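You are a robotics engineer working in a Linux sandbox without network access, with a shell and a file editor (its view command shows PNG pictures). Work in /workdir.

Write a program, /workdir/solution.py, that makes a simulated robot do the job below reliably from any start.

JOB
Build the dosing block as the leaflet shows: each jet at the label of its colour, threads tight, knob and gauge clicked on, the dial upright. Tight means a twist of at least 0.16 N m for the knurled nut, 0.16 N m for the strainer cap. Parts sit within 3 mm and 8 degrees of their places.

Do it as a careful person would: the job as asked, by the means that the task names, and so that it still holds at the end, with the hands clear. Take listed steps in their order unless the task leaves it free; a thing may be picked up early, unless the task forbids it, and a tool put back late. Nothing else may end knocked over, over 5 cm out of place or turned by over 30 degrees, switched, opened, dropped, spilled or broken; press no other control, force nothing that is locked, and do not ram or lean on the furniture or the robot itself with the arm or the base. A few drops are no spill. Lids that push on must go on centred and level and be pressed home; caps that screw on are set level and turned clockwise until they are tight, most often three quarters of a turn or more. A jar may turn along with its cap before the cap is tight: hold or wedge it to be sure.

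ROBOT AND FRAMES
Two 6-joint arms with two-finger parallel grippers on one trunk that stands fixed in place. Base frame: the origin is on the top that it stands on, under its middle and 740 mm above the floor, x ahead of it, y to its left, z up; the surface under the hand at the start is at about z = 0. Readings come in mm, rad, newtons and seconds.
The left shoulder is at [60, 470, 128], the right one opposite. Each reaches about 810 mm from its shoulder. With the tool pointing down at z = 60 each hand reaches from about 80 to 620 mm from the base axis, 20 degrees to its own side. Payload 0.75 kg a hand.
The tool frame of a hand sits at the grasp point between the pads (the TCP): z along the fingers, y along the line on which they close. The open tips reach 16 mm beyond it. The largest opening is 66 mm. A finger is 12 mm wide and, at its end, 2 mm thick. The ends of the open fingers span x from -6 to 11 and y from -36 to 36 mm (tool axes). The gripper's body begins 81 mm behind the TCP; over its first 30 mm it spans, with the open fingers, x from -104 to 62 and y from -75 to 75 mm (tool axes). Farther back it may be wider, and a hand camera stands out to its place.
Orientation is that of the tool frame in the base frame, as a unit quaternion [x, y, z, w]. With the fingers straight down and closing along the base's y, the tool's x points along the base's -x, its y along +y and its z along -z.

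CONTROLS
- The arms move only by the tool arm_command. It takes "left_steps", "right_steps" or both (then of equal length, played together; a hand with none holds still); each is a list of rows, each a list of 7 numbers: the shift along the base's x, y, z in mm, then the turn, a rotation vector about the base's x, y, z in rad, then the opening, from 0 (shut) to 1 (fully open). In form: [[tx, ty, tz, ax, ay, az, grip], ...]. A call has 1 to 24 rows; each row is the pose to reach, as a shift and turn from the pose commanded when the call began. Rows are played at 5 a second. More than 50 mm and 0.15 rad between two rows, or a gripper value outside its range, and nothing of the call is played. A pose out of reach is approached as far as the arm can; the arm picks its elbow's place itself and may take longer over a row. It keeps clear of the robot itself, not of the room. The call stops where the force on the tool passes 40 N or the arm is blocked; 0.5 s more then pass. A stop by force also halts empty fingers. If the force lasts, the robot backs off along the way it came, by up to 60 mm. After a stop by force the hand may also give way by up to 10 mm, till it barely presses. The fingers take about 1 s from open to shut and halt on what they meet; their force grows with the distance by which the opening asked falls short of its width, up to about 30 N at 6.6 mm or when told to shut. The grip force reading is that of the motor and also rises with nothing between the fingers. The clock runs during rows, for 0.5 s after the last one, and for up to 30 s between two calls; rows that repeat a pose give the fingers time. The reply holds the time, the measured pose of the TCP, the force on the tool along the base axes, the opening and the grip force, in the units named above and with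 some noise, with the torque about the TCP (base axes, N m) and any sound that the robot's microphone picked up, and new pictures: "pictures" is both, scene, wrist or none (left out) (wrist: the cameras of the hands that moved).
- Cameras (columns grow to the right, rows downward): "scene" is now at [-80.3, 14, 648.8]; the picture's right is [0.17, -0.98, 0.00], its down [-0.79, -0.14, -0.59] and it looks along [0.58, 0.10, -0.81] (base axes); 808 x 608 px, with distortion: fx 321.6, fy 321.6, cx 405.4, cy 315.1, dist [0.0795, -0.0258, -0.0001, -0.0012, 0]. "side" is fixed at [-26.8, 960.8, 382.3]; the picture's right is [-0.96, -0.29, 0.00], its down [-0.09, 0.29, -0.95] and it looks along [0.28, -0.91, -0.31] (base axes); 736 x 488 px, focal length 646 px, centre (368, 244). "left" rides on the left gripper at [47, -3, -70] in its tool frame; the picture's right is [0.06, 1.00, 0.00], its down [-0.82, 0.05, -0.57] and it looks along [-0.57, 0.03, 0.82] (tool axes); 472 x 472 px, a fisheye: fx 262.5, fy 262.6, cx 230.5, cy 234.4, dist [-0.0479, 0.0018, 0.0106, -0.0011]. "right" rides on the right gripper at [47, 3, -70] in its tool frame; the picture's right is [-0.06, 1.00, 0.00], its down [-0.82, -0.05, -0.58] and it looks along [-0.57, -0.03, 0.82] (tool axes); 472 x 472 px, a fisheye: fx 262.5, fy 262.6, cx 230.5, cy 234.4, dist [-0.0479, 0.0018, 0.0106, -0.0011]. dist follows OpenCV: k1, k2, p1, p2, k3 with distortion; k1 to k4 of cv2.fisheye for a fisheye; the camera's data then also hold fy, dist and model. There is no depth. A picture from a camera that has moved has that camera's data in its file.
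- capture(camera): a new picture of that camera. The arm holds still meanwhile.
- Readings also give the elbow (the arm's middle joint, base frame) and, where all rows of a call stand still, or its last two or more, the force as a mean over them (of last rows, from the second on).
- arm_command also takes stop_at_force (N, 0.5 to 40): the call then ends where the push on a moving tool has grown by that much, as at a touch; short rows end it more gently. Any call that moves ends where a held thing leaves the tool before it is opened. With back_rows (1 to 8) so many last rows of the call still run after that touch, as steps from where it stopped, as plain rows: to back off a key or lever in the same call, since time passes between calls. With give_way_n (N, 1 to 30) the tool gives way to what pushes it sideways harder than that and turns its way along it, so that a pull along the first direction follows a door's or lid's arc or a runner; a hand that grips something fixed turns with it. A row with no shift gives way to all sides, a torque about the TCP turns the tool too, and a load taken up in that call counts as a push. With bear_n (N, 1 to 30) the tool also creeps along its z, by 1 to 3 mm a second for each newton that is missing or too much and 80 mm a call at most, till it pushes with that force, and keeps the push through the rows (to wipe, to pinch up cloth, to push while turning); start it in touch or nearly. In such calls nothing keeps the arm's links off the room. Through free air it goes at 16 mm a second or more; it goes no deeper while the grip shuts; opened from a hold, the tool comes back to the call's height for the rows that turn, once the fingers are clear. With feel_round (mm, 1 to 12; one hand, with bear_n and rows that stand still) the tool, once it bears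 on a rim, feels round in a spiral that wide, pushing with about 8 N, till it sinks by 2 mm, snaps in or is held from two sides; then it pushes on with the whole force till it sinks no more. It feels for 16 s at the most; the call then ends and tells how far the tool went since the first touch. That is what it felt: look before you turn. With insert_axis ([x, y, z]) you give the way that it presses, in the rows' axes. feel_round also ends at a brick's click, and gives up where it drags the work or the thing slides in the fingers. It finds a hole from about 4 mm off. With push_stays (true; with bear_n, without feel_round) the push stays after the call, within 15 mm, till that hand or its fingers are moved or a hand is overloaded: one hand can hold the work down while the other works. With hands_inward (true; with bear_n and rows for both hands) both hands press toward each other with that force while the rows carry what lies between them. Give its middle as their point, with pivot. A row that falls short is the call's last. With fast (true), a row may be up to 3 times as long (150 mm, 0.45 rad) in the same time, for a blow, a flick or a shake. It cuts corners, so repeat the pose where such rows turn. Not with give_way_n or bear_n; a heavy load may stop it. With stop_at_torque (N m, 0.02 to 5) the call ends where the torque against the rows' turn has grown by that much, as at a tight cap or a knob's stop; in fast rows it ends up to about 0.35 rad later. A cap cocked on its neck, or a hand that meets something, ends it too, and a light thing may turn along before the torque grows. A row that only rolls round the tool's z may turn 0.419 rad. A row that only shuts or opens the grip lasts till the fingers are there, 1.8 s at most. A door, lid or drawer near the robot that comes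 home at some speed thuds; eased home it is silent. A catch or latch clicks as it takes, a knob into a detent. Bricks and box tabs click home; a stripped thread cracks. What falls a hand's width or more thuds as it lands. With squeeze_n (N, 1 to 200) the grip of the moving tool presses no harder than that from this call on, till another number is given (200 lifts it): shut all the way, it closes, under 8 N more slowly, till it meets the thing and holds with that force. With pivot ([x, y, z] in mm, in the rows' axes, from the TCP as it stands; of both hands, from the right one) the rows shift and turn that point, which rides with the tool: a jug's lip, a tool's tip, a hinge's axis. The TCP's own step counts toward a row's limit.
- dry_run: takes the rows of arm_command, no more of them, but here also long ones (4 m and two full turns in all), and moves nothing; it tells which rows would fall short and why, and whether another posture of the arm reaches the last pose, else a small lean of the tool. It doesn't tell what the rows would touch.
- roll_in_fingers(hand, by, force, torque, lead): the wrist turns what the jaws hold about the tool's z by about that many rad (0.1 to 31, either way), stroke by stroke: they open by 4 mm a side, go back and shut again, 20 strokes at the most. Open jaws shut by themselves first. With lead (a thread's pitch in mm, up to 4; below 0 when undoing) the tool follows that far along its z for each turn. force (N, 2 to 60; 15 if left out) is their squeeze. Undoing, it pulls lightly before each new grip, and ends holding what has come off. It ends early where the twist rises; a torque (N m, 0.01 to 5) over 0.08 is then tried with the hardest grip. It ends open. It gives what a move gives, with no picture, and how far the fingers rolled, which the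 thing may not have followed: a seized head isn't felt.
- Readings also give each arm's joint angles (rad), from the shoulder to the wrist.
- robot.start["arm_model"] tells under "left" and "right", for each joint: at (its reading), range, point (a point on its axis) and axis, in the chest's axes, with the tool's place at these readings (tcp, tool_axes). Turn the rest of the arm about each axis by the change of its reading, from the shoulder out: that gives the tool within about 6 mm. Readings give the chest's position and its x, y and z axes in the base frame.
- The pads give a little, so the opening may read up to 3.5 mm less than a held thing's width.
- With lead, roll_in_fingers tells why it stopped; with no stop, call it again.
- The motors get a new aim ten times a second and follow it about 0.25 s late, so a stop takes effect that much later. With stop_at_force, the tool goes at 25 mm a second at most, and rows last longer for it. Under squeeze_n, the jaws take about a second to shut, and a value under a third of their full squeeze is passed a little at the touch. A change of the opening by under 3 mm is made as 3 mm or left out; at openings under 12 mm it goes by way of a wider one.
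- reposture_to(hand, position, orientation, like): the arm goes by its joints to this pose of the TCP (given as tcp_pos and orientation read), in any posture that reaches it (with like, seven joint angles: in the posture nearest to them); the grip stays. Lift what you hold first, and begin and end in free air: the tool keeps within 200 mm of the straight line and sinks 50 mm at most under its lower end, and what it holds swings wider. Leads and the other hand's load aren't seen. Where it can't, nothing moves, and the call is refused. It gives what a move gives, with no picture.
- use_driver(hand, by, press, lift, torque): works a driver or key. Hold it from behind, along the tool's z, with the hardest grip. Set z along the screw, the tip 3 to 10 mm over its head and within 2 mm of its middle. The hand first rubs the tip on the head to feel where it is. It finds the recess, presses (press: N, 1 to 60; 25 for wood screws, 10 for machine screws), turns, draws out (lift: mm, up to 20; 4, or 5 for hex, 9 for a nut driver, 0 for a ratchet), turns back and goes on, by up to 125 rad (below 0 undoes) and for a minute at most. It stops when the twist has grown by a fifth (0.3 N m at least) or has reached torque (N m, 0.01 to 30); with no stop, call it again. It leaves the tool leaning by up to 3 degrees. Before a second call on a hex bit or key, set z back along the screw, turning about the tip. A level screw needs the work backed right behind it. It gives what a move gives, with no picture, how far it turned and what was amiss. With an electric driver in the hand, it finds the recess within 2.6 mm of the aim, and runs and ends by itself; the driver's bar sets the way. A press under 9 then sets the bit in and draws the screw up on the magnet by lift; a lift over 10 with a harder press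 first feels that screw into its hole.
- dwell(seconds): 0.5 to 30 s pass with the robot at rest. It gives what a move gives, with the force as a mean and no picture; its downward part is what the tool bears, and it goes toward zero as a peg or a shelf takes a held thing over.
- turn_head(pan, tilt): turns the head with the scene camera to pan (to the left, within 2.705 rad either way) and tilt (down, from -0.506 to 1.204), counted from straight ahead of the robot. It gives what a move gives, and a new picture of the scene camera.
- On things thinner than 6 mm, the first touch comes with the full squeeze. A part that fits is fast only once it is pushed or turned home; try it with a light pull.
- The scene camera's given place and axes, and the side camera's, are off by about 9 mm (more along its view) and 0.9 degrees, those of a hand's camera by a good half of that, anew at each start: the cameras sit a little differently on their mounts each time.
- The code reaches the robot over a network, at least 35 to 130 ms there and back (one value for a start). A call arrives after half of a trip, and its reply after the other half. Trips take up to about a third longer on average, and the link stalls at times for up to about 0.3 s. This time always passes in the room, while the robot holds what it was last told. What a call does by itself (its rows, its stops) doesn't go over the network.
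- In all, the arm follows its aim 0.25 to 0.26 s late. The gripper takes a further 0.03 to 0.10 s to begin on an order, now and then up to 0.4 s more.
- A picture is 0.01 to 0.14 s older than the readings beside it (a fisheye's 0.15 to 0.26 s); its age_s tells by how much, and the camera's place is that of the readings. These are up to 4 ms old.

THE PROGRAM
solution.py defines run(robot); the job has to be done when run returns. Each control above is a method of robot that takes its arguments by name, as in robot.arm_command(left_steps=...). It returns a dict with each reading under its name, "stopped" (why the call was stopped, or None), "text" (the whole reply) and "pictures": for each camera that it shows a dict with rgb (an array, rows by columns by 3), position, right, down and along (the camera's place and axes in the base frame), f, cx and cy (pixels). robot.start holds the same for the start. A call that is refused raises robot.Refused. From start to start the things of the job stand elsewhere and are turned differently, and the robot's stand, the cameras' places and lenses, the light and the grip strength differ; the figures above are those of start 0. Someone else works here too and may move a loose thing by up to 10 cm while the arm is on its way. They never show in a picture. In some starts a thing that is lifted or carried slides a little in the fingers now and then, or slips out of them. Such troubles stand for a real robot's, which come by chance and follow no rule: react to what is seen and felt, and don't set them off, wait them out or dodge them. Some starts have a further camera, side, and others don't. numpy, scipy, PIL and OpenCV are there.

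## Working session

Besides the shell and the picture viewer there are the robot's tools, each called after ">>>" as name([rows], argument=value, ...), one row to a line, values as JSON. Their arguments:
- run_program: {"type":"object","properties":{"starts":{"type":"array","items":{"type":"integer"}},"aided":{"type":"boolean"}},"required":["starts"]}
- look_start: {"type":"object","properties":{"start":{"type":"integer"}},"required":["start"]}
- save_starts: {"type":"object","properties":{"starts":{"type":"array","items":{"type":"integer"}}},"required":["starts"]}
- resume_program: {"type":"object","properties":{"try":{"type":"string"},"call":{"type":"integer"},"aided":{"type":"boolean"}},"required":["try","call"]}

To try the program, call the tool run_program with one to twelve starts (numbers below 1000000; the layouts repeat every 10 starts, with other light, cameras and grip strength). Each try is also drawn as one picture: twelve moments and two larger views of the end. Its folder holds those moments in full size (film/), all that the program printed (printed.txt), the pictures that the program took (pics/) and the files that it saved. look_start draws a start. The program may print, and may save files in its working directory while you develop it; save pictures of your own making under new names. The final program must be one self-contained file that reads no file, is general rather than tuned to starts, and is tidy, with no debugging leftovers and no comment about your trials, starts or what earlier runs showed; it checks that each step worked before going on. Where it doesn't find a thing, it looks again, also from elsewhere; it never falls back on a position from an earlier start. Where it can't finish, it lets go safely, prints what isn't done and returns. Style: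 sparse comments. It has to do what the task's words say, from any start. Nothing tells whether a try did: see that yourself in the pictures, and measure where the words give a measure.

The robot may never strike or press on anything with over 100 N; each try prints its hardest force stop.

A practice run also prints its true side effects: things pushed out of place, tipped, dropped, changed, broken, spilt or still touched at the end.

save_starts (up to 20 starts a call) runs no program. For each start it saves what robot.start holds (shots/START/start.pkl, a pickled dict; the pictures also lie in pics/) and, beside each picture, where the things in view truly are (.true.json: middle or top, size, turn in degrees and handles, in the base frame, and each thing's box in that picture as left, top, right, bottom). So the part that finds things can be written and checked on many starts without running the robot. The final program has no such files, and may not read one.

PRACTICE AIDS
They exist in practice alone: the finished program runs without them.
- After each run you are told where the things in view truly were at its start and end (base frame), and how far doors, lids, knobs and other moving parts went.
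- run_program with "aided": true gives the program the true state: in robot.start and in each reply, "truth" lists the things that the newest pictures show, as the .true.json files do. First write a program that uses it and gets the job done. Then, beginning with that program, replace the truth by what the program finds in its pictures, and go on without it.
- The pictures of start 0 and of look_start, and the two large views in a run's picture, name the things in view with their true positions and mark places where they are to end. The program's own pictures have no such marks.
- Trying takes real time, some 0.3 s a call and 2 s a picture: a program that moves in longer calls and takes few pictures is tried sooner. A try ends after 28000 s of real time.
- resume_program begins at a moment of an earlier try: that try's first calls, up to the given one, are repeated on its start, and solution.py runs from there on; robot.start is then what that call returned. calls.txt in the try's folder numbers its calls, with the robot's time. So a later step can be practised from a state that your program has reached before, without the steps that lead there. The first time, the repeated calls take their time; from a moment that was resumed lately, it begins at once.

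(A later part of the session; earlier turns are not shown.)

View /tmp/a.png

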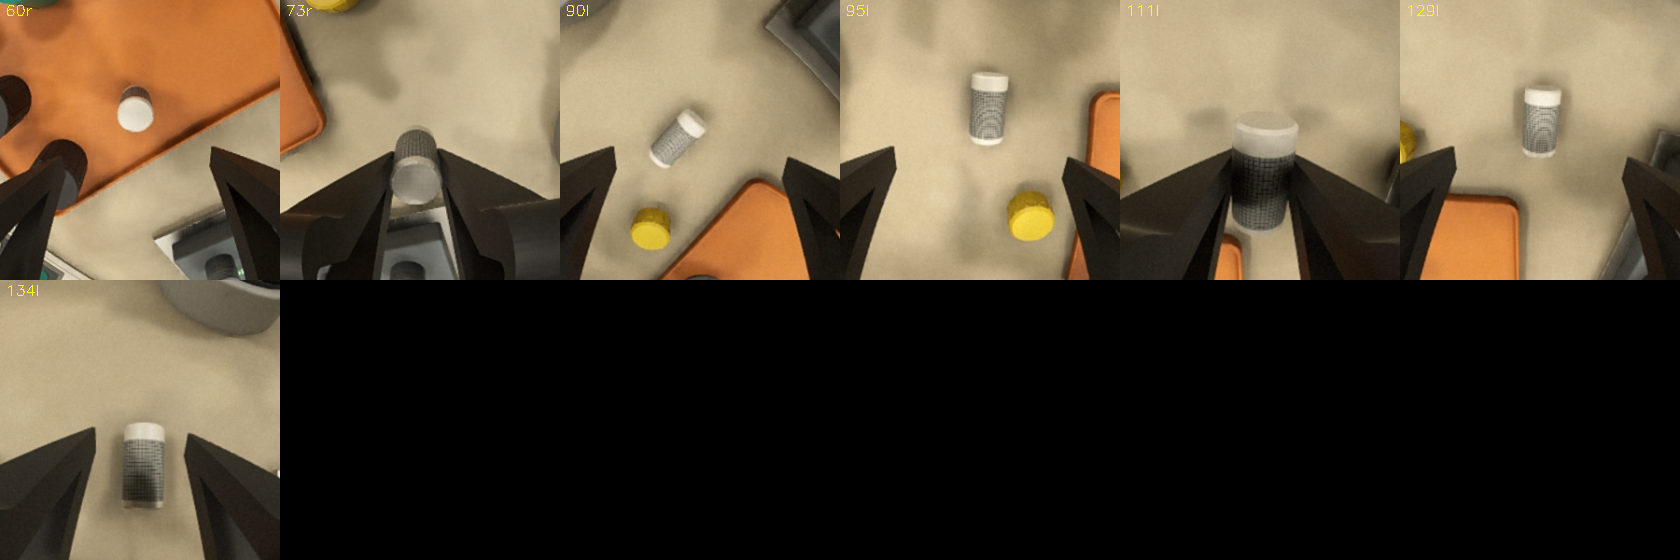

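```bash
cd /workdir/dev; ls; wc -l p1_vision.py p2_arm.py p3_parts.py p4_job.py; cat p2_arm.py
```

```text
a6.py
ba0.py
ba1.py
bak25
bak33
bak36
bh.py
bh_new.py
build.py
cam.py
cl.py
cov.py
dbg.py
dot.py
ds.py
e1.py
e2.py
ed.py
ends.py
ev.py
ev2.py
ev3.py
final_36.py
fing.py
fing2.py
g1.py
g2.py
g3.py
g4.py
g5.py
g6.py
hs.py
jump.py
kin.py
km.py
km2.py
lg.py
lib.py
lint.py
mkcrops.py
mkheld.py
mkset.py
mont.py
old_p4.txt
p1_vision.py
p2_arm.py
p3_parts.py
p4_job.py
poses4.pkl
res.sh
rg.sh
s1.py
s10.py
s11.py
s12.py
s13.py
s14.py
s15.py
s16.py
s17.py
s18.py
s2.py
s3.py
s4.py
s5.py
s6.py
s7.py
s8.py
s9.py
sh1.py
sh2.py
sh3.py
sh4.py
sh5.py
sh6.py
snd.py
stiff.py
t1.py
t2.py
t3.py
t4.py
t5.py
t6.py
t7.py
t8.py
th.py
v1.py
x1.py
x2.py
x3.py
x4.py
xbase.py
xd.py
xf.py
xm.py
xn.py
xr.py
xs.py
xt.py
  378 p1_vision.py
  363 p2_arm.py
  310 p3_parts.py
  855 p4_job.py
 1906 total


# ---------------------------------------------------------------- arms

JOINTS = [0, 1, 3, 4, 5, 6]
FULL_GAP, TIP = 66.0, 16.0
TIP_FRONT, TIP_BACK = 7.9, -1.65
PAD = (TIP_FRONT + TIP_BACK) / 2
CRUISE = 180.0
BENT, TAUT, STRAIGHT = 0.65, 0.45, 0.3  # least angles of the elbow: in free moves, in fine work, and ever


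def finger_edges(gap):
    parts = []
    for side in (1, -1):
        front, back = (np.array([x, side * gap / 2, TIP]) for x in (TIP_FRONT, TIP_BACK))
        parts += [line(front, back, -side * EY, 5, LIGHTER),
                  line(back, back + [-12.2, side * 3.2, -36], -side * EY, 14, LIGHTER),
                  line(front + [0, side * 3.1, 0], front + [5.1, side * 10.8, -22], EX + EZ, 14, LIGHTER)]
    return Edges.join(parts)


def finger_hull(gap, side, rises):
    """Points round a finger's cross-sections, at these distances from its tip."""
    return np.array([[x, side * (gap / 2 + y), TIP - h] for h in rises
                     for x in np.linspace(TIP_FRONT + 0.3 * h, TIP_BACK - 0.38 * h, 4) for y in (0, 3 + 0.4 * h)])


def unhindered(reply):
    if reply["stopped"]:
        raise Trouble(reply["stopped"].split(";")[0])


class Chain:
    """The joints of one arm."""

    def __init__(self, start, side):
        model = start["arm_model"][side]
        chest = Pose(start["chest position"], np.array(start["chest axes"]).T)
        self.at, self.range = np.array(model["at"])[JOINTS], np.array(model["range"])[JOINTS]
        self.points = chest(np.array(model["point"])[JOINTS])
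        self.axes = unit(np.array(model["axis"])[JOINTS] @ chest.R.T)
        self.tool = chest * Pose(model["tcp"], Rotation.from_matrix(np.array(model["tool_axes"]).T).as_matrix())
        self.shoulder = self.points[0]

    def forward(self, joints):
        """The tool's pose and its change with each joint."""
        link, axes, points = Pose(), [], []
        for axis, point, turn in zip(self.axes, self.points, joints - self.at):
            axes.append(link.R @ axis)
            points.append(link(point))
            R = rot(axis * turn)
            link = link * Pose(point - R @ point, R)
        pose = link * self.tool
        return pose, np.r_[np.cross(axes, pose.p - points).T, np.transpose(axes)]

    def inverse(self, target):
        """The joint angles for a pose, or None where it is out of reach."""
        joints = self.at.copy()
        joints[0] += self.axes[0, 2] * wrap(bearing(target.p - self.shoulder) - bearing(self.tool.p - self.shoulder))
        pose, slope = self.forward(joints)
        joints[5] += bearing(pose.R.T @ target.R[:, 0]) * np.sign(slope[3:, 5] @ pose.axis)
        for _ in range(16):
            pose, slope = self.forward(joints)
            step = np.linalg.lstsq(slope, target.minus(pose), rcond=None)[0]
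            joints += step * min(1, 0.4 / max(abs(step).max(), 1e-9))
            if abs(step).max() < 1e-5:
                joints[5] = wrap(joints[5])
                inside = (joints > self.range[:, 0] + 0.08) & (joints < self.range[:, 1] - 0.08)
                return joints if inside.all() and joints[2] > STRAIGHT else None
        return None


class Arm:
    """An arm with its hand and camera. Poses are true ones, as far as it is calibrated."""

    def __init__(self, robot, side):
        self.robot, self.side = robot, side
        self.chain = Chain(robot.start, side)
        self.errors = np.zeros(11)
        self.gain, self.sounds = np.ones(3), ""
        self.note(robot.start)
        self.grip, self.drag, self.slant = min(self.gap, FULL_GAP), 4.0, np.zeros(3)
        self.mount = self.nominal = None

    def note(self, reply):
        self.reply = reply
        self.joints = np.array(reply[self.side + "_joint angles"])[JOINTS]
        self.read = Pose(reply[self.side + "_tcp_pos"], Rotation.from_quat(reply[self.side + "_orientation"]).as_matrix())
        self.gap = reply[self.side + "_opening"]
        self.force = np.array(reply[self.side + "_ft_force"])
        self.twist = -float(self.read.axis @ reply[self.side + "_wrist_torque"])
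        self.sounds += reply.get("heard", "")
        return reply

    @property
    def snapped(self):
        """Whether something was heard to snap in, and not to pop out again."""
        return self.sounds.rfind("snap") > self.sounds.rfind("pop")

    @property
    def stretched(self):
        """Whether the elbow is so straight that further moves would only make the arm sink."""
        return self.joints[2] < STRAIGHT - 0.08

    def correction(self, joints, errors):
        """From the read pose to the true one, by the joints' offsets, their sag and the base's shift."""
        pose, slope = self.chain.forward(joints)
        bent = joints + errors[:6]
        bent[1:3] += errors[6:8] * slope[2, 1:3] / 400
        return Pose(errors[8:]) * self.chain.forward(bent)[0] * pose.inv()

    @property
    def pose(self):
        return self.correction(self.joints, self.errors) * self.read

    def solve(self, target, elbow=BENT):
        """The joint readings at which the tool is at the target, or None."""
        joints = self.joints
        for _ in range(2):
            joints = self.chain.inverse(self.correction(joints, self.errors).inv() * target)
            if joints is None:
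                return None
        return joints if joints[2] > elbow else None

    def leaned(self, target, most=0.7, elbow=BENT):
        """The pose with the least outward lean that makes it reachable, or None."""
        across = heading(bearing(target.p - self.chain.shoulder) - np.pi / 2)
        for lean in np.arange(0, most + 0.01, 0.03):
            pose = Pose(target.p, rot(across * lean) @ target.R)
            if self.solve(pose, elbow) is not None:
                return pose
        return None

    def play(self, steps, grip=None, **options):
        """Plays shifts and turns, each counted from the present command."""
        self.grip = self.grip if grip is None else float(np.clip(grip, 0, FULL_GAP))
        rows = [[*map(float, step), self.grip / FULL_GAP] for step in steps]
        return self.note(self.robot.arm_command(**{self.side + "_steps": rows}, **options))

    def shift(self, step, stride=30.0, **options):
        count = int(max(1, np.ceil(norm(step[:3]) / stride), np.ceil(norm(step[3:]) / 0.12)))
        for rows in np.array_split(np.arange(count), -(-count // 20)):
            reply = self.play([step * (i + 1) / count for i in range(len(rows))], **options)
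            if reply["stopped"]:
                break
        return reply

    def error(self, target):
        """The shift and turn that the readings have to make for the tool to be at the target."""
        return (self.read * self.pose.inv() * target).minus(self.read)

    def move(self, target, stride=30.0, elbow=BENT):
        """Goes straight to the target, and leans the tool as far as the elbow needs it."""
        unhindered(self.shift(self.error(self.leaned(target, elbow=elbow) or target), stride))

    def rise(self, height):
        for _ in range(3):
            if self.pose.p[2] < height - 12:
                self.move(self.pose.up(height - self.pose.p[2]))

    def path(self, target, count):
        """The poses on the way there by the joints, which keeps them within their ranges."""
        end = self.solve(target, TAUT)
        if end is None:
            raise Trouble(f"the {self.side} arm cannot reach there")
        return [self.chain.forward(joints)[0] for joints in np.linspace(self.joints, end, count + 1)]

    def sweep(self, target):
        path, last = self.path(target, 8), self.read
        steps = np.array([a.minus(b) for a, b in zip(path, path[1:])])
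        path = self.path(target, int(8 * np.linalg.norm(steps.reshape(8, 2, 3) / [[36], [0.125]], axis=2).max()) + 1)
        for first in range(1, len(path), 20):
            rows = path[first:first + 20]
            unhindered(self.play([pose.minus(last) for pose in rows]))
            last = rows[-1]

    def reaches(self, target, gap):
        """Whether the tool can come down to the target without meeting the robot itself."""
        above = self.leaned(target.up(max(40, self.pose.p[2] - target.p[2]))) or target
        steps = [pose.minus(self.read) for pose in self.path(above, 4)[1:]] + [self.error(target.up(-2))]
        rows = [[*map(float, step), min(1.0, gap / FULL_GAP)] for step in steps]
        return "fall short" not in self.robot.dry_run(**{self.side + "_steps": rows})["text"]

    def travel(self, target, height=CRUISE):
        self.rise(height)
        self.sweep(self.leaned(target.up(max(0, height - target.p[2]))) or target)
        if target.p[2] < height:
            self.move(target)

    def park(self):
        rest = Pose(self.chain.shoulder * [1, 1, 0] + [260, 0, 230], DOWN)
        if norm(rest.p - self.pose.p) > 60:
            self.travel(rest, 220)

    def lower(self, target, point, push=6.0, stride=14.0):
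        """Lowers the tool in shortening steps and steers the given point of it by the readings.
        Tells whether it touched something before it got there."""
        for count in range(60):
            level = self.leaned(target.up(self.pose.p[2] - target.p[2]), 0.2, TAUT) or target
            error = np.r_[target(point) - self.pose(point), level.minus(self.pose)[3:]]
            say("  lower", error * [1, 1, 1, 57.3, 57.3, 57.3], self.force, self.drag)  #D
            if error[2] > -0.7 or "out of reach" in self.reply["text"] and count > 8:
                break
            step = error * [0.7, 0.7, 0, 0.4, 0.4, 0.4]
            step[:3] -= np.cross(step[3:], self.pose.R @ point)
            step[2] = -np.clip(-0.55 * error[2], 1.2 if norm(error[:2]) < 0.8 else 0.6, stride)
            if self.play([step])["stopped"] or self.force[2] > self.drag + push:
                return True
        return False

    def approach(self, target, point):
        """Comes down through free air, and notes the drag of the joints on the way."""
        forces = []
        while self.pose.p[2] > target.p[2] + 5 and len(forces) < 12:
            error = target.minus(self.pose)
            self.move(self.pose.plus(error * [0.9, 0.9, 0.65, 0.7, 0.7, 0.7]), 14, TAUT)
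            forces.append(self.force[2])
            if self.force[2] > 17:
                return True
        self.drag = float(np.clip(max(forces[-2:], default=self.drag), 1, 9))
        return self.lower(target, point)

    def relax(self):
        """Takes the push off what the tool bears on."""
        for _ in range(20):
            if self.force[2] < self.drag + 2:
                break
            self.play([[0, 0, np.clip((self.force[2] - self.drag) / 5, 0.8, 3), 0, 0, 0]])

    def bear(self, push):
        """Sets the tool to push down with about this force."""
        for _ in range(5):
            if self.force[2] > push - 1.5:
                break
            self.play([[0, 0, -np.clip((push - self.force[2]) / 3, 0.8, 2.5), 0, 0, 0]])

    def roll(self, angle, step=np.zeros(6), rate=0.14, **options):
        """Turns the tool clockwise about its commanded axis, which slants from the read one."""
        axis = unit(self.read.axis + self.slant)
        shares = np.linspace(0, 1, int(abs(angle) / rate) + 2)[1:]
        return self.play([np.r_[step[:3] * t, rotvec(rot(step[3:] * t) @ rot(axis * angle * t))] for t in shares], **options)

    def unwind(self, joint, place):
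        """Rolls the free tool till its last joint reads so, keeps it in that place, and learns the slant."""
        for _ in range(8):
            angle = float(np.clip(self.joints[5] - joint, -1.4, 1.4))
            step = np.r_[0.7 * (place.p - self.pose.p), 0.6 * rotvec(swing(self.pose.axis, place.axis))]
            say("  unwind", angle, step * [1, 1, 1, 57.3, 57.3, 57.3], self.slant * 57.3)  #D
            if abs(angle) < 0.2 and norm(step[:3] * [1, 1, 0.5]) < 0.8 and norm(step[3:]) < 0.008:
                break
            before = self.read.axis
            unhindered(self.roll(angle * (abs(angle) > 0.2), step))
            if abs(angle) > 0.8:
                drift = self.read.axis - rot(step[3:]) @ before
                self.slant = self.slant + 0.5 * np.linalg.lstsq(rot(before * angle) - np.eye(3), drift, rcond=1e-3)[0]

    def set_gap(self, gap):
        self.play(np.zeros((3, 6)), gap)

    def open(self):
        if self.grip < FULL_GAP:
            self.set_gap(FULL_GAP)

    def look(self):
        picture = self.play(np.zeros((2, 6)), pictures="wrist")["pictures"][self.side]
        view = View(picture, self.gain)
        if self.nominal is None:
            self.mount = self.nominal = self.read.inv() * view.pose
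        self.read.R = view.pose.R @ self.nominal.R.T
        in_hand = view.at(self.mount)
        view.free[int(view.middle[1] + 0.45 * view.focal[1]):] = 0
        for side in (1, -1):
            corners = in_hand.project(finger_hull(self.gap - 1.5, side, np.arange(-1, 70, 5)))
            cv2.fillConvexPoly(view.free, cv2.convexHull(corners.round().astype(np.int32)), 0)
        return view.at(self.pose * self.mount)


# ---------------------------------------------------------------- calibration

ARM_SPREAD = [0.02, 0.02, 0.03, 0.03, 0.05, 0.05, 0.006, 0.006, 1, 1, 1]
MOUNT_SPREAD = [5, 5, 5, 0.012, 0.012, 0.012]


def weights(info, floor):
    return np.linalg.cholesky(np.linalg.inv(np.linalg.pinv(info) + np.diag(floor) ** 2)).T


class Calibration:
    """Fits an arm's errors and its camera's mount to pictures of the block and of the fingers."""

    def __init__(self, arm, block, known):
        self.arm, self.block, self.home = arm, block, block.pose
        block_spread = [0.5, 0.5, 0.2, 1e-3, 1e-3, 2e-3] if known else [50, 50, 0.2, 1e-3, 1e-3, 0.2]
        self.spread = np.r_[ARM_SPREAD, MOUNT_SPREAD, block_spread]
        self.shots, self.views, self.fingers = [], [], None

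    def add(self, view):
        arm = self.arm
        score, seen = find_block(view, self.block.pose.p, 60, colours=self.block.colours)
        say("calibration picture", score)  #D
        if score > 0.5:
            match = align(view, seen.outline(view), seen.pose.p, (5, 5, 5, 0.05, 0.05, 0.05), (2, 1.5, 1.5))
            self.shots.append((arm.joints, arm.read, view.pose.inv() * match.motion * seen.pose,
                               weights(match.info, [0.3] * 3 + [0.002] * 3)))
            self.views.append(view)
            self.fit()

    def add_fingers(self):
        view = self.views[0].at(self.arm.mount)
        view.rgb = np.max([v.rgb for v in self.views], 0)
        view.free = np.ones_like(view.free)
        match = align(view, finger_edges(self.arm.gap), np.zeros(3), (4, 4, 4, 0.01, 0.01, 0.01), (14, 10, 7, 4, 3, 2, 2))
        say("fingers", match.score, match.motion.minus(Pose()) * [1, 1, 1, 57.3, 57.3, 57.3])  #D
        if match.score > 0.7:
            self.fingers = match.motion.inv() * self.arm.mount, weights(match.info, [0.5] * 3 + [0.004] * 3)
            self.fit()

    def unpack(self, x):
        x = x * self.spread
        return x[:11], self.arm.nominal.plus(x[11:17]), self.home.plus(x[17:])

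    def misfit(self, x):
        errors, mount, block = self.unpack(x)
        rows = [weight @ (self.arm.correction(joints, errors) * read * mount * seen).minus(block)
                for joints, read, seen, weight in self.shots]
        if self.fingers:
            seen, weight = self.fingers
            rows.append(weight @ (mount * seen.inv()).minus(Pose()))
        return np.concatenate([x, *rows])

    def fit(self):
        result = least_squares(self.misfit, np.zeros(len(self.spread)), loss="soft_l1", f_scale=3)
        self.arm.errors, self.arm.mount, self.block.pose = self.unpack(result.x)
        self.error = float(np.sqrt(np.mean(result.fun[len(self.spread):] ** 2)))
        say("fit", self.error, self.arm.errors[:8] * 1000, self.arm.errors[8:], (result.x * self.spread)[11:] * ([1, 1, 1, 57.3, 57.3, 57.3] * 2))  #D


def calibrate(arm, block, known):
    """Looks at the block from several sides. Unless it is known, the block's pose is fitted too."""
    if not known:
        block.pose = Pose(block.pose.p * [1, 1, 0], rot(bearing(block.pose.R[:, 0]) * EZ))
    calibration = Calibration(arm, block, known)
    arm.open()
    arm.errors = np.zeros(11)
    for roll, out, aside, distance in ((0, 0, 0, 170), (1.2, 0.3, 0, 150), (2.4, 0, 0.25, 130), (0.6, 0.1, -0.3, 110),
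                                       (-0.6, 0.35, 0.2, 110), (-2.4, 0.15, 0, 130), (-1.3, 0, -0.2, 150), (0, 0, 0, 100)):
        middle = block.pose(DECK * EZ)
        azimuth = bearing(middle - arm.chain.shoulder)
        for lean in np.arange(out, 1.0, 0.08):
            R = rot(azimuth * EZ) @ rot([aside, -lean, 0]) @ rot(roll * EZ) @ DOWN
            pose = Pose(middle - R[:, 2] * distance / R[2, 2] ** 2, R)
            if arm.solve(pose) is not None:
                arm.travel(pose, 140 if calibration.shots else CRUISE)
                calibration.add(arm.look())
                break
        if len(calibration.shots) == 1:
            arm.gain = arm.gain * block.white_balance(calibration.views[0].at(arm.pose * arm.mount))
    if len(calibration.shots) < 5:
        raise Trouble(f"the {arm.side} hand's camera does not find the block")
    calibration.add_fingers()
    if calibration.error > 1.6:
        raise Trouble(f"the {arm.side} hand's pictures of the block do not agree")
```

```bash
cd /workdir/dev; cat p4_job.py | head -520
```

```text
# ---------------------------------------------------------------- the bench

TABLE = 2.0


def hand_points(gap):
    """Points on the outside of the fingers and of the hand's body, in the tool's frame."""
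    fingers = [finger_hull(gap, side, np.arange(0, 61, 6)) for side in (1, -1)]
    boxes = (((40, 62), (-18, 18), -72), ((-104, -40), (-25, 25), -85), ((-40, 40), (-75, 75), -81))
    faces = [[[x, y, z] for x in np.linspace(*xs, 5) for y in np.linspace(*ys, 7)] for xs, ys, z in boxes]
    return np.concatenate(fingers), np.concatenate(faces)


def distance_to(points, pose, layers):
    local = pose.inv()(points)
    across = np.linalg.norm(local[..., :2], axis=-1)
    return np.min([np.hypot((across - radius).clip(0), np.maximum(bottom - local[..., 2], local[..., 2] - top).clip(0))
                   for radius, bottom, top in layers], 0)


def count_near(points, thing):
    return sum(apart(point, thing.middle) < 14 for point in points)


def clutter(view, points):
    """How sharply the picture's colour changes at these points: a tray's rim or an unknown thing."""
    around = points[..., None, :] + 1.2 * np.array([EX, -EX, EY, -EY])
    colours = view.colours(around)
    change = abs(colours[..., ::2, :] - colours[..., 1::2, :]).sum((-1, -2)) / (colours.sum(-1).mean(-1) + 60)
    return change * view.sees(around).all(-1)


class Bench:
    """What is where."""

    def __init__(self, block, arms):
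        self.block = block
        bases = [(Pose(arm.chain.shoulder * [1, 1, 0]), [(108, 0, 100)]) for arm in arms]
        self.robot_parts = [*bases, (Pose(), [(60, 0, 700)])]
        self.loose, self.done, self.views = [], [], []
        self.misses = []  # where the fingers failed to grip
        self.hints = []   # kinds, and where one of them was lost

    @property
    def fitted(self):
        return [Thing(step.kind, self.block.pose * pose) for step, pose in self.done]

    def beyond_block(self, point):
        return float(np.max(abs(self.block.pose.inv()(point)[:2]) - [125, 78]))

    def forget(self, thing):
        self.loose = [other for other in self.loose if other is not thing]

    def observe(self, view, centre, half, sought=None):
        """Notes the loose things that the picture shows. The sought kind may lie anyhow, also on the block."""
        def on_table(point):
            return (point[0] > 0 and abs(point[1]) < 620 and self.beyond_block(point) > 0
                    and apart(point, view.pose.p) < 1.5 * view.pose.p[2]
                    and all(distance_to(point, *part) > 0 for part in self.robot_parts))

        def on_block(point):
            return self.beyond_block(point) <= -10 and all(apart(point, thing.middle) > 20 for thing in self.fitted)

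        found = [thing for kind in KINDS for thing in detect(view, kind, centre, half, TABLE, on_table, kind is sought)]
        if sought:
            found += [thing for thing in detect(view, sought, centre, half, self.block.pose(DECK * EZ)[2], on_block, True)
                      if thing.score > 0.7 or sought is not NUT]
        fresh = []
        for thing in sorted(found, key=lambda thing: -thing.merit):
            def distinct(other):
                return apart(other.middle, thing.middle) > 0.8 * (other.kind.radius + thing.kind.radius)

            if all(map(distinct, fresh)) and count_near(self.misses, thing) < 3:
                fresh.append(thing)
                self.loose = [*filter(distinct, self.loose), thing]
        say(" observed", [(t.kind.name, *t.middle.round().astype(int).tolist(), round(t.score, 2), round(t.pose.tilt, 1)) for t in fresh])  #D
        return fresh

    def match_block(self, view, held=()):
        """The block's pose as the picture shows it, or None if it is not about where it was."""
        sharp, close, options = view.scale(self.block.pose(DECK * EZ)), (3, 3, 3, 0.01, 0.01, 0.02), []
        for wide in ([], [((10, 10, 1, 0.003, 0.003, 0.08), (14, 12, 9, 7, 5))]):
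            block = copy.copy(self.block)
            for spread, reaches in [*wide, (close, (4, 3, 2, 1.5)), (close, (2, 1.5, 1.5))]:
                match = align(view, block.outline(view, [*self.fitted, *held]), view.pose.p * [1, 1, 0] + DECK * EZ,
                              spread, [max(1.5, mm * sharp) for mm in reaches])
                block.pose = match.motion * block.pose
            say("block", match.score, match.seen, block.pose.minus(self.block.pose) * [1, 1, 1, 57.3, 57.3, 57.3], view.pose.p[2])  #D
            remember(block=block.pose)  #D
            if match.score > 0.62:
                options.append((-match.score, block.pose))
            if match.score > 0.78:
                break
        return cheapest(options)[1]

    def see_block(self, view, held=()):
        """Refines the block's pose. Tells whether the picture shows it there."""
        pose = self.match_block(view, held)
        self.block.pose = pose or self.block.pose
        return pose is not None

    def clearance(self, tool, gap, but=None):
        """The least distance between the hand and anything known."""
        fingers, body = map(tool, hand_points(gap))
        points = np.r_[fingers, body]
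        solids = [(thing.pose, thing.kind.layers) for thing in self.loose + self.fitted
                  if thing is not but and norm(thing.pose.p - tool.p) < 220]
        solids += [(self.block.pose * pose, layers) for pose, layers in BOSSES] + self.robot_parts
        block = np.linalg.norm((abs(self.block.pose.inv()(points)) - [113, 67, DECK]).clip(0), axis=1)
        return min(body[:, 2].min() - 8, block.min(), *(distance_to(points, *solid).min() for solid in solids))

    def in_the_way(self, thing, tool):
        """Another loose thing on which the fingers would land, or None."""
        fingers = tool(hand_points(thing.kind.width + 14)[0])
        return next((other for other in self.loose
                     if other is not thing and distance_to(fingers, other.pose, other.kind.layers).min() < 1), None)

    def clear_above(self, tool, gap):
        while self.clearance(tool, gap) < 10 and tool.p[2] < CRUISE:
            tool = tool.up(8)
        return tool

    def free_spots(self, near):
        """Bare, flat places on the table, the best first."""
        points = grid(np.array([250.0, near[1], 1]), 220, 2.5)
        disc = cv2.getStructuringElement(cv2.MORPH_ELLIPSE, (29, 29))
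        rough = np.min([cv2.dilate(cv2.blur(np.where(view.sees(points), clutter(view, points), 1), (2, 2)), disc)
                        for view in self.views], 0)
        options = []
        for point, roughness in zip(points[::5, ::5].reshape(-1, 3), rough[::5, ::5].ravel()):
            room = min(self.beyond_block(point) + 15, norm(point) - 75, 470 - point[0],
                       *(apart(thing.middle, point) - thing.kind.radius for thing in self.loose),
                       *(apart(miss, point) + 15 for miss in self.misses))
            if room > 45 and roughness < 0.3:
                options.append((20 * max(roughness, 0.05) + apart(point, near) / 400 - min(room, 75) / 30, point))
        spots = []
        for cost, point in sorted(options, key=lambda option: option[0]):
            if all(apart(point, spot) > 30 for _, spot in spots):
                spots.append((cost, point))
        return spots


# ---------------------------------------------------------------- picking up and putting down

# How a part may have moved in the fingers: aside, down, and by a tilt.
SLIDES = ((0, 0, 0), (0, 6, 0), (0, 12, 0), (3.5, 0, 0), (-3.5, 0, 0),
          *((0, 0, sign * tilt) for tilt in (0.17, 0.38, *np.arange(0.6, 2.2, 0.15)) for sign in (1, -1)))


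def askew(pose):
    """The tool's lean, or the angle between a held part's axis and the fingers."""
    return np.pi - pose.tilt


def grasps(thing, awkward):
    """Tool poses in which the fingers close on the thing's held layer."""
    kind, tilt = thing.kind, thing.pose.tilt
    if tilt < 0.2:
        for yaw, lean in itertools.product(SPINS, (0, 0.17, -0.17, 0.35, -0.35) if awkward else (0,)):
            R = rot(yaw * EZ) @ rot(lean * EY) @ DOWN
            tips = kind.tips + (kind.height - 8 - kind.tips) * abs(lean) / 0.45
            yield Pose(thing.pose(tips * EZ) - R @ [0 if kind in (NUT, CAP) else PAD, 0, TIP], R)
        return
    _, bottom, top = kind.layers[kind.held]
    middle = thing.pose((bottom + top) / 2 * EZ)
    for yaw in SPINS[::2] if tilt > 2.9 else bearing(thing.pose.axis) + np.array([0, np.pi]):
        for lean in (0, 0.35, -0.35, 0.55, -0.55, 0.68, -0.68, 0.8, -0.8, 0.9, -0.9):
            R = rot(yaw * EZ) @ rot(lean * EY) @ DOWN
            room = middle[2] - thing.lowest - 2 - (TIP_FRONT - PAD) * abs(np.sin(lean))
            yield Pose(middle - R @ [PAD, 0, TIP - min(8, room / np.cos(lean))], R)


class Hand(Arm):
    """An arm that finds, grips and stands things on the bench."""

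    bench = load = None
    liking = 0.0  # the angle of the last joint at which it prefers to look and grip

    def survey(self, turn, reach, sought=None):
        turn *= -np.sign(self.chain.shoulder[1])
        self.look_down(self.chain.shoulder + reach * heading(turn), turn + self.liking, sought)

    def look_down(self, point, yaw, sought=None):
        pose = self.leaned(Pose([point[0], point[1], 190], rot(yaw * EZ) @ DOWN))
        if pose is not None:
            self.open()
            self.travel(pose)
            view = self.look()
            self.bench.views = [*self.bench.views[-11:], view]
            self.bench.observe(view, view.pose.p * [1, 1, 0], 250, sought)

    def hover(self, thing, R):
        pose = Pose([*thing.middle[:2], max(76, thing.middle[2] + thing.kind.height / 2 + 48)], R)
        return self.leaned(self.bench.clear_above(pose, FULL_GAP))

    def rate(self, thing, tool, view):
        """The cost of a grasp."""
        kind, gap, joints = thing.kind, thing.kind.width + 14, self.solve(tool)
        if joints is None:
            return np.inf
        slant, room = askew(tool.inv() * thing.pose), self.bench.clearance(tool, gap, thing)
        cost = 0.1 * abs(joints[5] - self.liking) + 0.05 * abs(joints[5] - self.joints[5])
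        cost += 0.4 * max(0, 9 - room) + 5 * (room < 2)
        if thing.pose.tilt < 0.2:
            cost += 4 * askew(tool)
        elif slant < 0.82 + kind.slack:
            cost += askew(tool) ** 2 + max(0, slant - kind.slack) ** 2
        else:
            cost += askew(tool) ** 2 + (slant - np.pi / 2) ** 2 + 5
        if 1.2 < thing.pose.tilt < 2.0:
            shut = tool(hand_points(kind.width + 2)[0])
            cost += 8 * (distance_to(shut, thing.pose, kind.layers).min() == 0)
            cost += 9 * askew(tool) * bool(count_near(self.bench.misses, thing))
        if view is not None:
            low = tool(np.concatenate([hand_points(width)[0] for width in np.arange(kind.width + 2, gap + 3, 3)]))
            low = low[low[:, 2] < 17] * [1, 1, 0] + 9 * EZ
            if len(low):
                cost += 4 * np.mean(clutter(view, low) * ~hidden(low, view.pose.p, thing.pose, kind.layers, 2))
        return cost

    def grasp_for(self, thing, view=None, extra=lambda held: 0):
        """The cost and the tool's pose of the best grasp. With a view, it is also tried in a dry run."""
        if self.hover(thing, rot(bearing(thing.middle - self.chain.shoulder) * EZ) @ DOWN) is None:
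            return np.inf, None
        options = []
        for awkward in (False, True):
            rated = [(self.rate(thing, tool, view), tool) for tool in grasps(thing, awkward)]
            options = sorted(((cost + extra(tool.inv() * thing.pose), tool) for cost, tool in rated if cost < np.inf),
                             key=lambda option: option[0])
            if not awkward and thing.pose.tilt < 0.2 and cheapest(rated)[0] > 2:
                continue
            for cost, tool in options[:40 if awkward else 4]:
                if view is None or self.reaches(tool, thing.kind.width + 14):
                    return cost, tool
        return np.inf, None

    def effort(self, thing, relayed=False):
        """The cost of picking the thing up, which is higher if it then has to be put down again."""
        cost, tool = self.grasp_for(thing)
        return cost + 6 * (relayed or not tool or askew(tool) > 0.1 or thing.pose.tilt > 0.2)

    def recognise(self, thing, view):
        """The thing as a close picture shows it, or another of its kind, or None."""
        self.bench.forget(thing)
        seen = min((other for other in self.bench.observe(view, thing.middle, 120, thing.kind) if other.kind is thing.kind),
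                   key=lambda other: apart(other.middle, thing.middle), default=None)
        if seen and (seen.pose.tilt < 0.2 or apart(seen.middle, thing.middle) > 14):
            if seen.kind is STRAINER and thing.pose.tilt - seen.pose.tilt > 2.7:
                seen.turn_over()
            return seen
        same, = settle(view, [Thing(thing.kind, thing.pose)])
        least = seen.score - 0.08 * (seen.pose.axis @ same.pose.axis < -0.8) if seen else 0.52
        if same.score > least and same.colour_share(view) > 0.25 and same.right_way_round(view):
            self.bench.forget(seen)
            self.bench.loose.append(same)
            return same
        return seen

    def inspect(self, thing, extra=lambda held: 0):
        """Looks at a loose thing from close above. Returns it as seen and its grasp, or None."""
        tool = self.grasp_for(thing)[1]
        for attempt in range(4):
            hover = tool and self.hover(thing, swing(tool.axis, -EZ) @ tool.R)
            if hover is None:
                break
            if attempt and apart(thing.middle, self.pose.p) < 14 and (attempt > 2 or abs(tool.minus(self.pose)[5]) < 0.6):
                return thing, tool
            self.open()
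            self.travel(hover, hover.p[2] if apart(hover.p, self.pose.p) < 15 else CRUISE)
            view = self.look()
            thing = self.recognise(thing, view)
            if thing is None:
                break
            thing.refine(view, self.bench.loose)
            tool = self.grasp_for(thing, view, extra)[1]
            say("seen", thing.kind.name, thing.pose.p, thing.pose.tilt * 57.3, thing.score, bearing(thing.pose.R[:, 0]) * 57.3)  #D
            remember(things=[(thing.kind.name, thing.pose)])  #D
        say("inspect failed", thing is None)  #D
        return None

    def pick(self, thing, tool):
        """Grips and lifts the thing."""
        kind = thing.kind
        self.set_gap(kind.width + (8 if count_near(self.bench.misses, thing) % 2 else 14))
        if askew(tool) > 0.2:
            self.travel(tool.up(kind.radius + 20), tool.p[2] + 80)
            before = thing.middle
            thing.fit(self.look(), (2, 2, 1, 0.02, 0.02, 0.05), (3, 2, 1.5, 1))
            say("leaned look", thing.score, thing.middle - before, askew(tool.inv() * thing.pose) * 57.3)  #D
            remember(things=[(kind.name, thing.pose)])  #D
            tool = Pose(tool.p + (thing.middle - before) * (thing.score > 0.5), tool.R)
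        self.approach(tool, np.array([PAD, 0, TIP]))
        self.relax()
        self.bench.forget(thing)
        held = self.pose.inv() * thing.pose
        short = self.pose.p[2] - tool.p[2]
        if short < 5:
            self.set_gap(0)
        say("gripped", self.gap, held.p, "short", short)  #D
        if short >= 5 or not -4.5 < self.gap - kind.width < 2.5:
            self.bench.misses.append(thing.middle)
            self.bench.hints.append((kind, thing.middle))
            self.bench.loose.append(thing)
            raise Trouble(f"the fingers missed the {kind.name}")
        self.load = Thing(kind, Pose([held.p[0], 0, held.p[2]], swing(held.axis, unit(held.axis * [1, 0, 1])) @ held.R))
        self.move(self.pose.up(45), 12)

    @property
    def carried(self):
        return Thing(self.load.kind, self.pose * self.load.pose, 1.0)

    def holds(self):
        return self.load is not None and self.gap > self.load.kind.width - 5

    def see_load(self):
        """Refines the held thing's pose in the hand. Returns the picture."""
        view = self.look()
        if not self.holds():
            raise Trouble(f"the {self.load.kind.name} slipped out of the fingers")
        kind, before, in_hand = self.load.kind, self.load.pose, view.at(self.mount)
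        radius, bottom, top = kind.layers[kind.held]
        around = in_hand.project(before(np.concatenate([circle(z * EZ, radius + 7).points for z in (bottom - 8, top)])))
        in_hand.free = cv2.fillConvexPoly(view.free.copy(), cv2.convexHull(around.round().astype(np.int32)), 1)
        trials, expected = [], None
        unsure = kind is STRAINER and any(lost is kind for lost, _ in self.bench.hints)
        for over, (aside, drop, tilt) in itertools.product(range(1 + unsure), SLIDES):
            trial = Thing(kind, about(np.array([PAD, 0, TIP - 5]), np.array([aside, 0, drop, 0, tilt, 0])) * before)
            if over:
                trial.turn_over()
            play = 0.04 if tilt else 0.03 * (kind.height / 40) ** 2
            trial.fit(in_hand, (2, 0.7, 3, 0.01, play, 1e-4), (3, 2.5, 2, 1.5))
            trial.fit(in_hand, (1, 0.5, 1.5, 0.005, play / 2, 1e-4), (1, 0.7, 0.5))
            shown = in_hand.sees(trial.outline(in_hand).points).sum()
            expected = expected or max(shown, 1)
            doubt = 0.06 * (bool(trials) + bool(tilt)) + 0.12 * (abs(tilt) > 0.5)
            doubt += unsure and trial.band_at_foot(in_hand) < over
            trials.append((doubt - trial.score * min(1, shown / expected), trial))
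        self.load = cheapest(trials)[1]
        if self.load.pose.axis @ before.axis < -0.9: say("TURNED OVER IN THE HAND")  #D
        say("held", [round(t.score, 2) for _, t in trials[:9]], round(max(t.score for _, t in trials[9:]), 2), self.load.pose.p, "moved", self.load.pose.minus(before) * [1, 1, 1, 57.3, 57.3, 57.3], "axis", self.load.pose.axis * 57.3)  #D
        remember(things=[(kind.name, self.pose * self.load.pose)])  #D
        return view

    def release(self):
        """Lets go as widely as there is room, and rises straight."""
        self.relax()
        place, thing = self.pose, self.carried
        self.set_gap(thing.kind.width + max((13, 19, 25), key=lambda extra: min(
            extra / 2, self.bench.clearance(place, thing.kind.width + extra) + 1)))
        self.load = None
        for height, elbow in ((8, TAUT), (22, TAUT), (50, BENT)):
            self.move(place.up(height), 12, elbow)
        return thing

    def can_stand(self):
        return askew(self.load.pose) < 0.9 + self.load.kind.slack

    def resting_poses(self, spot):
        """Poses for the held thing on that spot: standing if the hand can do that, else lying or on its head."""
        kind, held = self.load.kind, self.load.pose
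        if self.can_stand():
            R = rot(unit(np.cross(EZ, held.R[2])) * np.clip(askew(held) - 0.55, 0, kind.slack))
        elif askew(held) > 2.8:
            R = DOWN
        else:
            axis, lean = DOWN @ held.axis, max(kind.leans)
            R = swing(axis, np.sin(lean) * heading(bearing(axis)) + np.cos(lean) * EZ) @ DOWN @ held.R
        things = [Thing(kind, Pose(R=rot(spin * EZ) @ R)) for spin in SPINS]
        return [Pose(spot - thing.middle * [1, 1, 0] - thing.lowest * EZ, thing.pose.R) for thing in things]

    def resting_place(self, taker):
        """Where to put the held thing so that the taker can grip it well."""
        kind, options = self.load.kind, []
        spots = self.bench.free_spots(np.array([200.0, 0, 0]) if taker is not self else (self.pose.p + [200, 0, 0]) / 2)
        for rank, spot in spots:
            here = []
            for goal in self.resting_poses(spot):
                tool = goal * self.load.pose.inv()
                joints = self.solve(tool)
                if joints is not None and self.solve(tool.up(40), TAUT) is not None:
                    room = self.bench.clearance(tool, kind.width + 14)
                    here.append((rank + 0.1 * abs(joints[5]) + 0.4 * max(0, 12 - room) + 9 * (room < 2), goal))
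            if not self.can_stand():
                options += [(cost + taker.grasp_for(Thing(kind, goal))[0], goal) for cost, goal in here[::2]]
            elif here:
                cost, goal = cheapest(here)
                options.append((cost + taker.effort(Thing(kind, Pose(spot))), goal))
            options.sort(key=lambda option: option[0])
            while options and (options[0][0] < rank + 1 or len(options) > 80 or spot is spots[-1][1]):
                cost, goal = options.pop(0)
                if cost < np.inf and self.reaches(goal * self.load.pose.inv(), kind.width + 14):
                    say("spot", goal.p, goal.axis, cost)  #D
                    return goal
        raise Trouble("there is no free place on the table")

    def put_down(self, taker):
        self.rise(CRUISE)
        for _ in range(3):
            goal = self.resting_place(taker)
            self.travel(goal.up(35) * self.load.pose.inv())
            view = self.see_load()
            carried = self.carried
            others = [thing for thing in self.bench.observe(view, goal.p, 60) if apart(thing.middle, goal.p) < 45]
            for thing in others:
                behind = hidden(thing.middle[None], view.pose.p, carried.pose, carried.kind.layers, 4)[0]
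                if behind or thing.kind is carried.kind:
                    self.bench.forget(thing)
            if carried.pose.axis @ goal.axis > 0.98 and not any(thing in self.bench.loose for thing in others):
                break
        held = self.load.pose
        if not self.approach(goal.up(9) * held.inv(), held.p):
            self.lower(goal.up(-9) * held.inv(), held.p, push=2.5, stride=1.5)
        if self.carried.lowest > 14:
            self.bench.misses.append(goal.p)
            raise Trouble(f"the {self.load.kind.name} does not come down on the table")
        thing = self.release()
        self.bench.loose.append(thing)
        say("put down", thing.pose.p, thing.pose.axis * 57.3)  #D


# ---------------------------------------------------------------- the job

WRIST_END, LEAD, THREAD, TIGHT = 2.55, 1.5, 17.0, 0.23
NEAR_VIEWS = ((0.6, 450), (0.8, 290), (0.2, 190), (0.1, 320))  # turn inward and reach, from the shoulder
FAR_VIEWS = ((0.0, 240), (0.0, 450), (0.85, 560), (1.1, 450), (1.3, 330), (1.1, 190))


@dataclass
class Step:
    """A part and its place. Heights are those of its foot, in the block's frame."""
    kind: Kind
    site: np.ndarray
    clear: float       # top of what stands there before it
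    entry: float       # where it would land on a rim if it were off centre
    seat: float
    fastening: str = None
    travel: float = 0.0  # how far fastening takes it down

    @property
    def rest(self):
        return self.seat + self.travel

    @property
    def place(self):
        return Pose([*self.site[:2], self.seat])


def plan(colours):
    rim = PORTS[0][2]
    shoulder = rim + VALVE.height - VALVE.layers[0][2]
    jet_seat = shoulder - JETS["red"].layers[0][2]
    jet_top, pin_top, sieve_seat = jet_seat + JETS["red"].height, SPINDLE[2] + 12, DECK + 5
    sieve_top, tail_top = sieve_seat + STRAINER.height, shoulder + TAIL.height
    return [*(Step(VALVE, port, rim, rim, shoulder - VALVE.height) for port in PORTS),
            *(Step(JETS[colour], port, shoulder, shoulder, jet_seat) for colour, port in zip(colours, PORTS)),
            *(Step(TAIL, port, jet_top, jet_top, shoulder) for port in PORTS),
            *(Step(NUT, port, tail_top, shoulder + TAIL.layers[0][2], rim - 7.6, "screw", 4.8) for port in PORTS),
            Step(STRAINER, STRAINER_PORT, STRAINER_PORT[2], STRAINER_PORT[2], sieve_seat),
            Step(CAP, STRAINER_PORT, sieve_top, sieve_top, STRAINER_PORT[2] - 7.6, "screw", 4.8),
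            Step(GAUGE, SOCKET, SOCKET[2], SOCKET[2], SOCKET[2] - 10.2, "click", 1.6),
            Step(KNOB, SPINDLE, pin_top, pin_top, SPINDLE[2] + 0.3, "click", 1.6)]


class Job:
    def __init__(self, robot):
        self.robot = robot
        self.hands = [Hand(robot, "left"), Hand(robot, "right")]
        self.bench, self.steps = None, []

    @property
    def block(self):
        return self.bench.block

    @property
    def remaining(self):
        return self.steps[len(self.bench.done):]

    def use(self, hand):
        for other in self.hands:
            if other is not hand:
                other.park()
        return hand

    # ------------------------------------------------------------ finding

    def spot_block(self, fresh):
        """The block as the head's camera shows it."""
        if not fresh:
            score, block = find_block(View(self.robot.start["pictures"]["scene"]), np.array([300.0, 0, 0]), 260)
            if score > 0.6:
                return block
        for hand in self.hands:
            hand.park()
        for pan in (0.2, -0.3, 0.6):
            picture = self.robot.turn_head(pan=pan, tilt=1.0)["pictures"]["scene"]
            score, block = find_block(View(picture), np.array([300.0, 0, 0]), 300)
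            if score > 0.5:
                return block
        raise Trouble("the dosing block is not to be seen")

    def prepare(self, fresh):
        if self.bench and not fresh:  #D
            return  #D
        block = self.spot_block(fresh)
        self.bench, self.steps = Bench(block, self.hands), plan(block.colours)
        self.hands.sort(key=lambda hand: norm(hand.chain.shoulder - block.pose.p))
        for hand in self.hands:
            hand.bench = self.bench
            calibrate(self.use(hand), block, known=hand is not self.hands[0])
            for turn, reach in NEAR_VIEWS:
                hand.survey(turn, reach)
        say("loose", [(t.kind.name, *t.pose.p.round().astype(int).tolist()) for t in self.bench.loose])  #D

    def find_block_again(self, hand):
        last = self.block.pose
        for yaw, height in ((0, 240), (1.6, 240), (-1.6, 280)):
            yaw += bearing(last.p - hand.chain.shoulder)
            hand.travel(hand.leaned(Pose(last.p * [1, 1, 0] + height * EZ, rot(yaw * EZ) @ DOWN), 1.0) or hand.pose)
```

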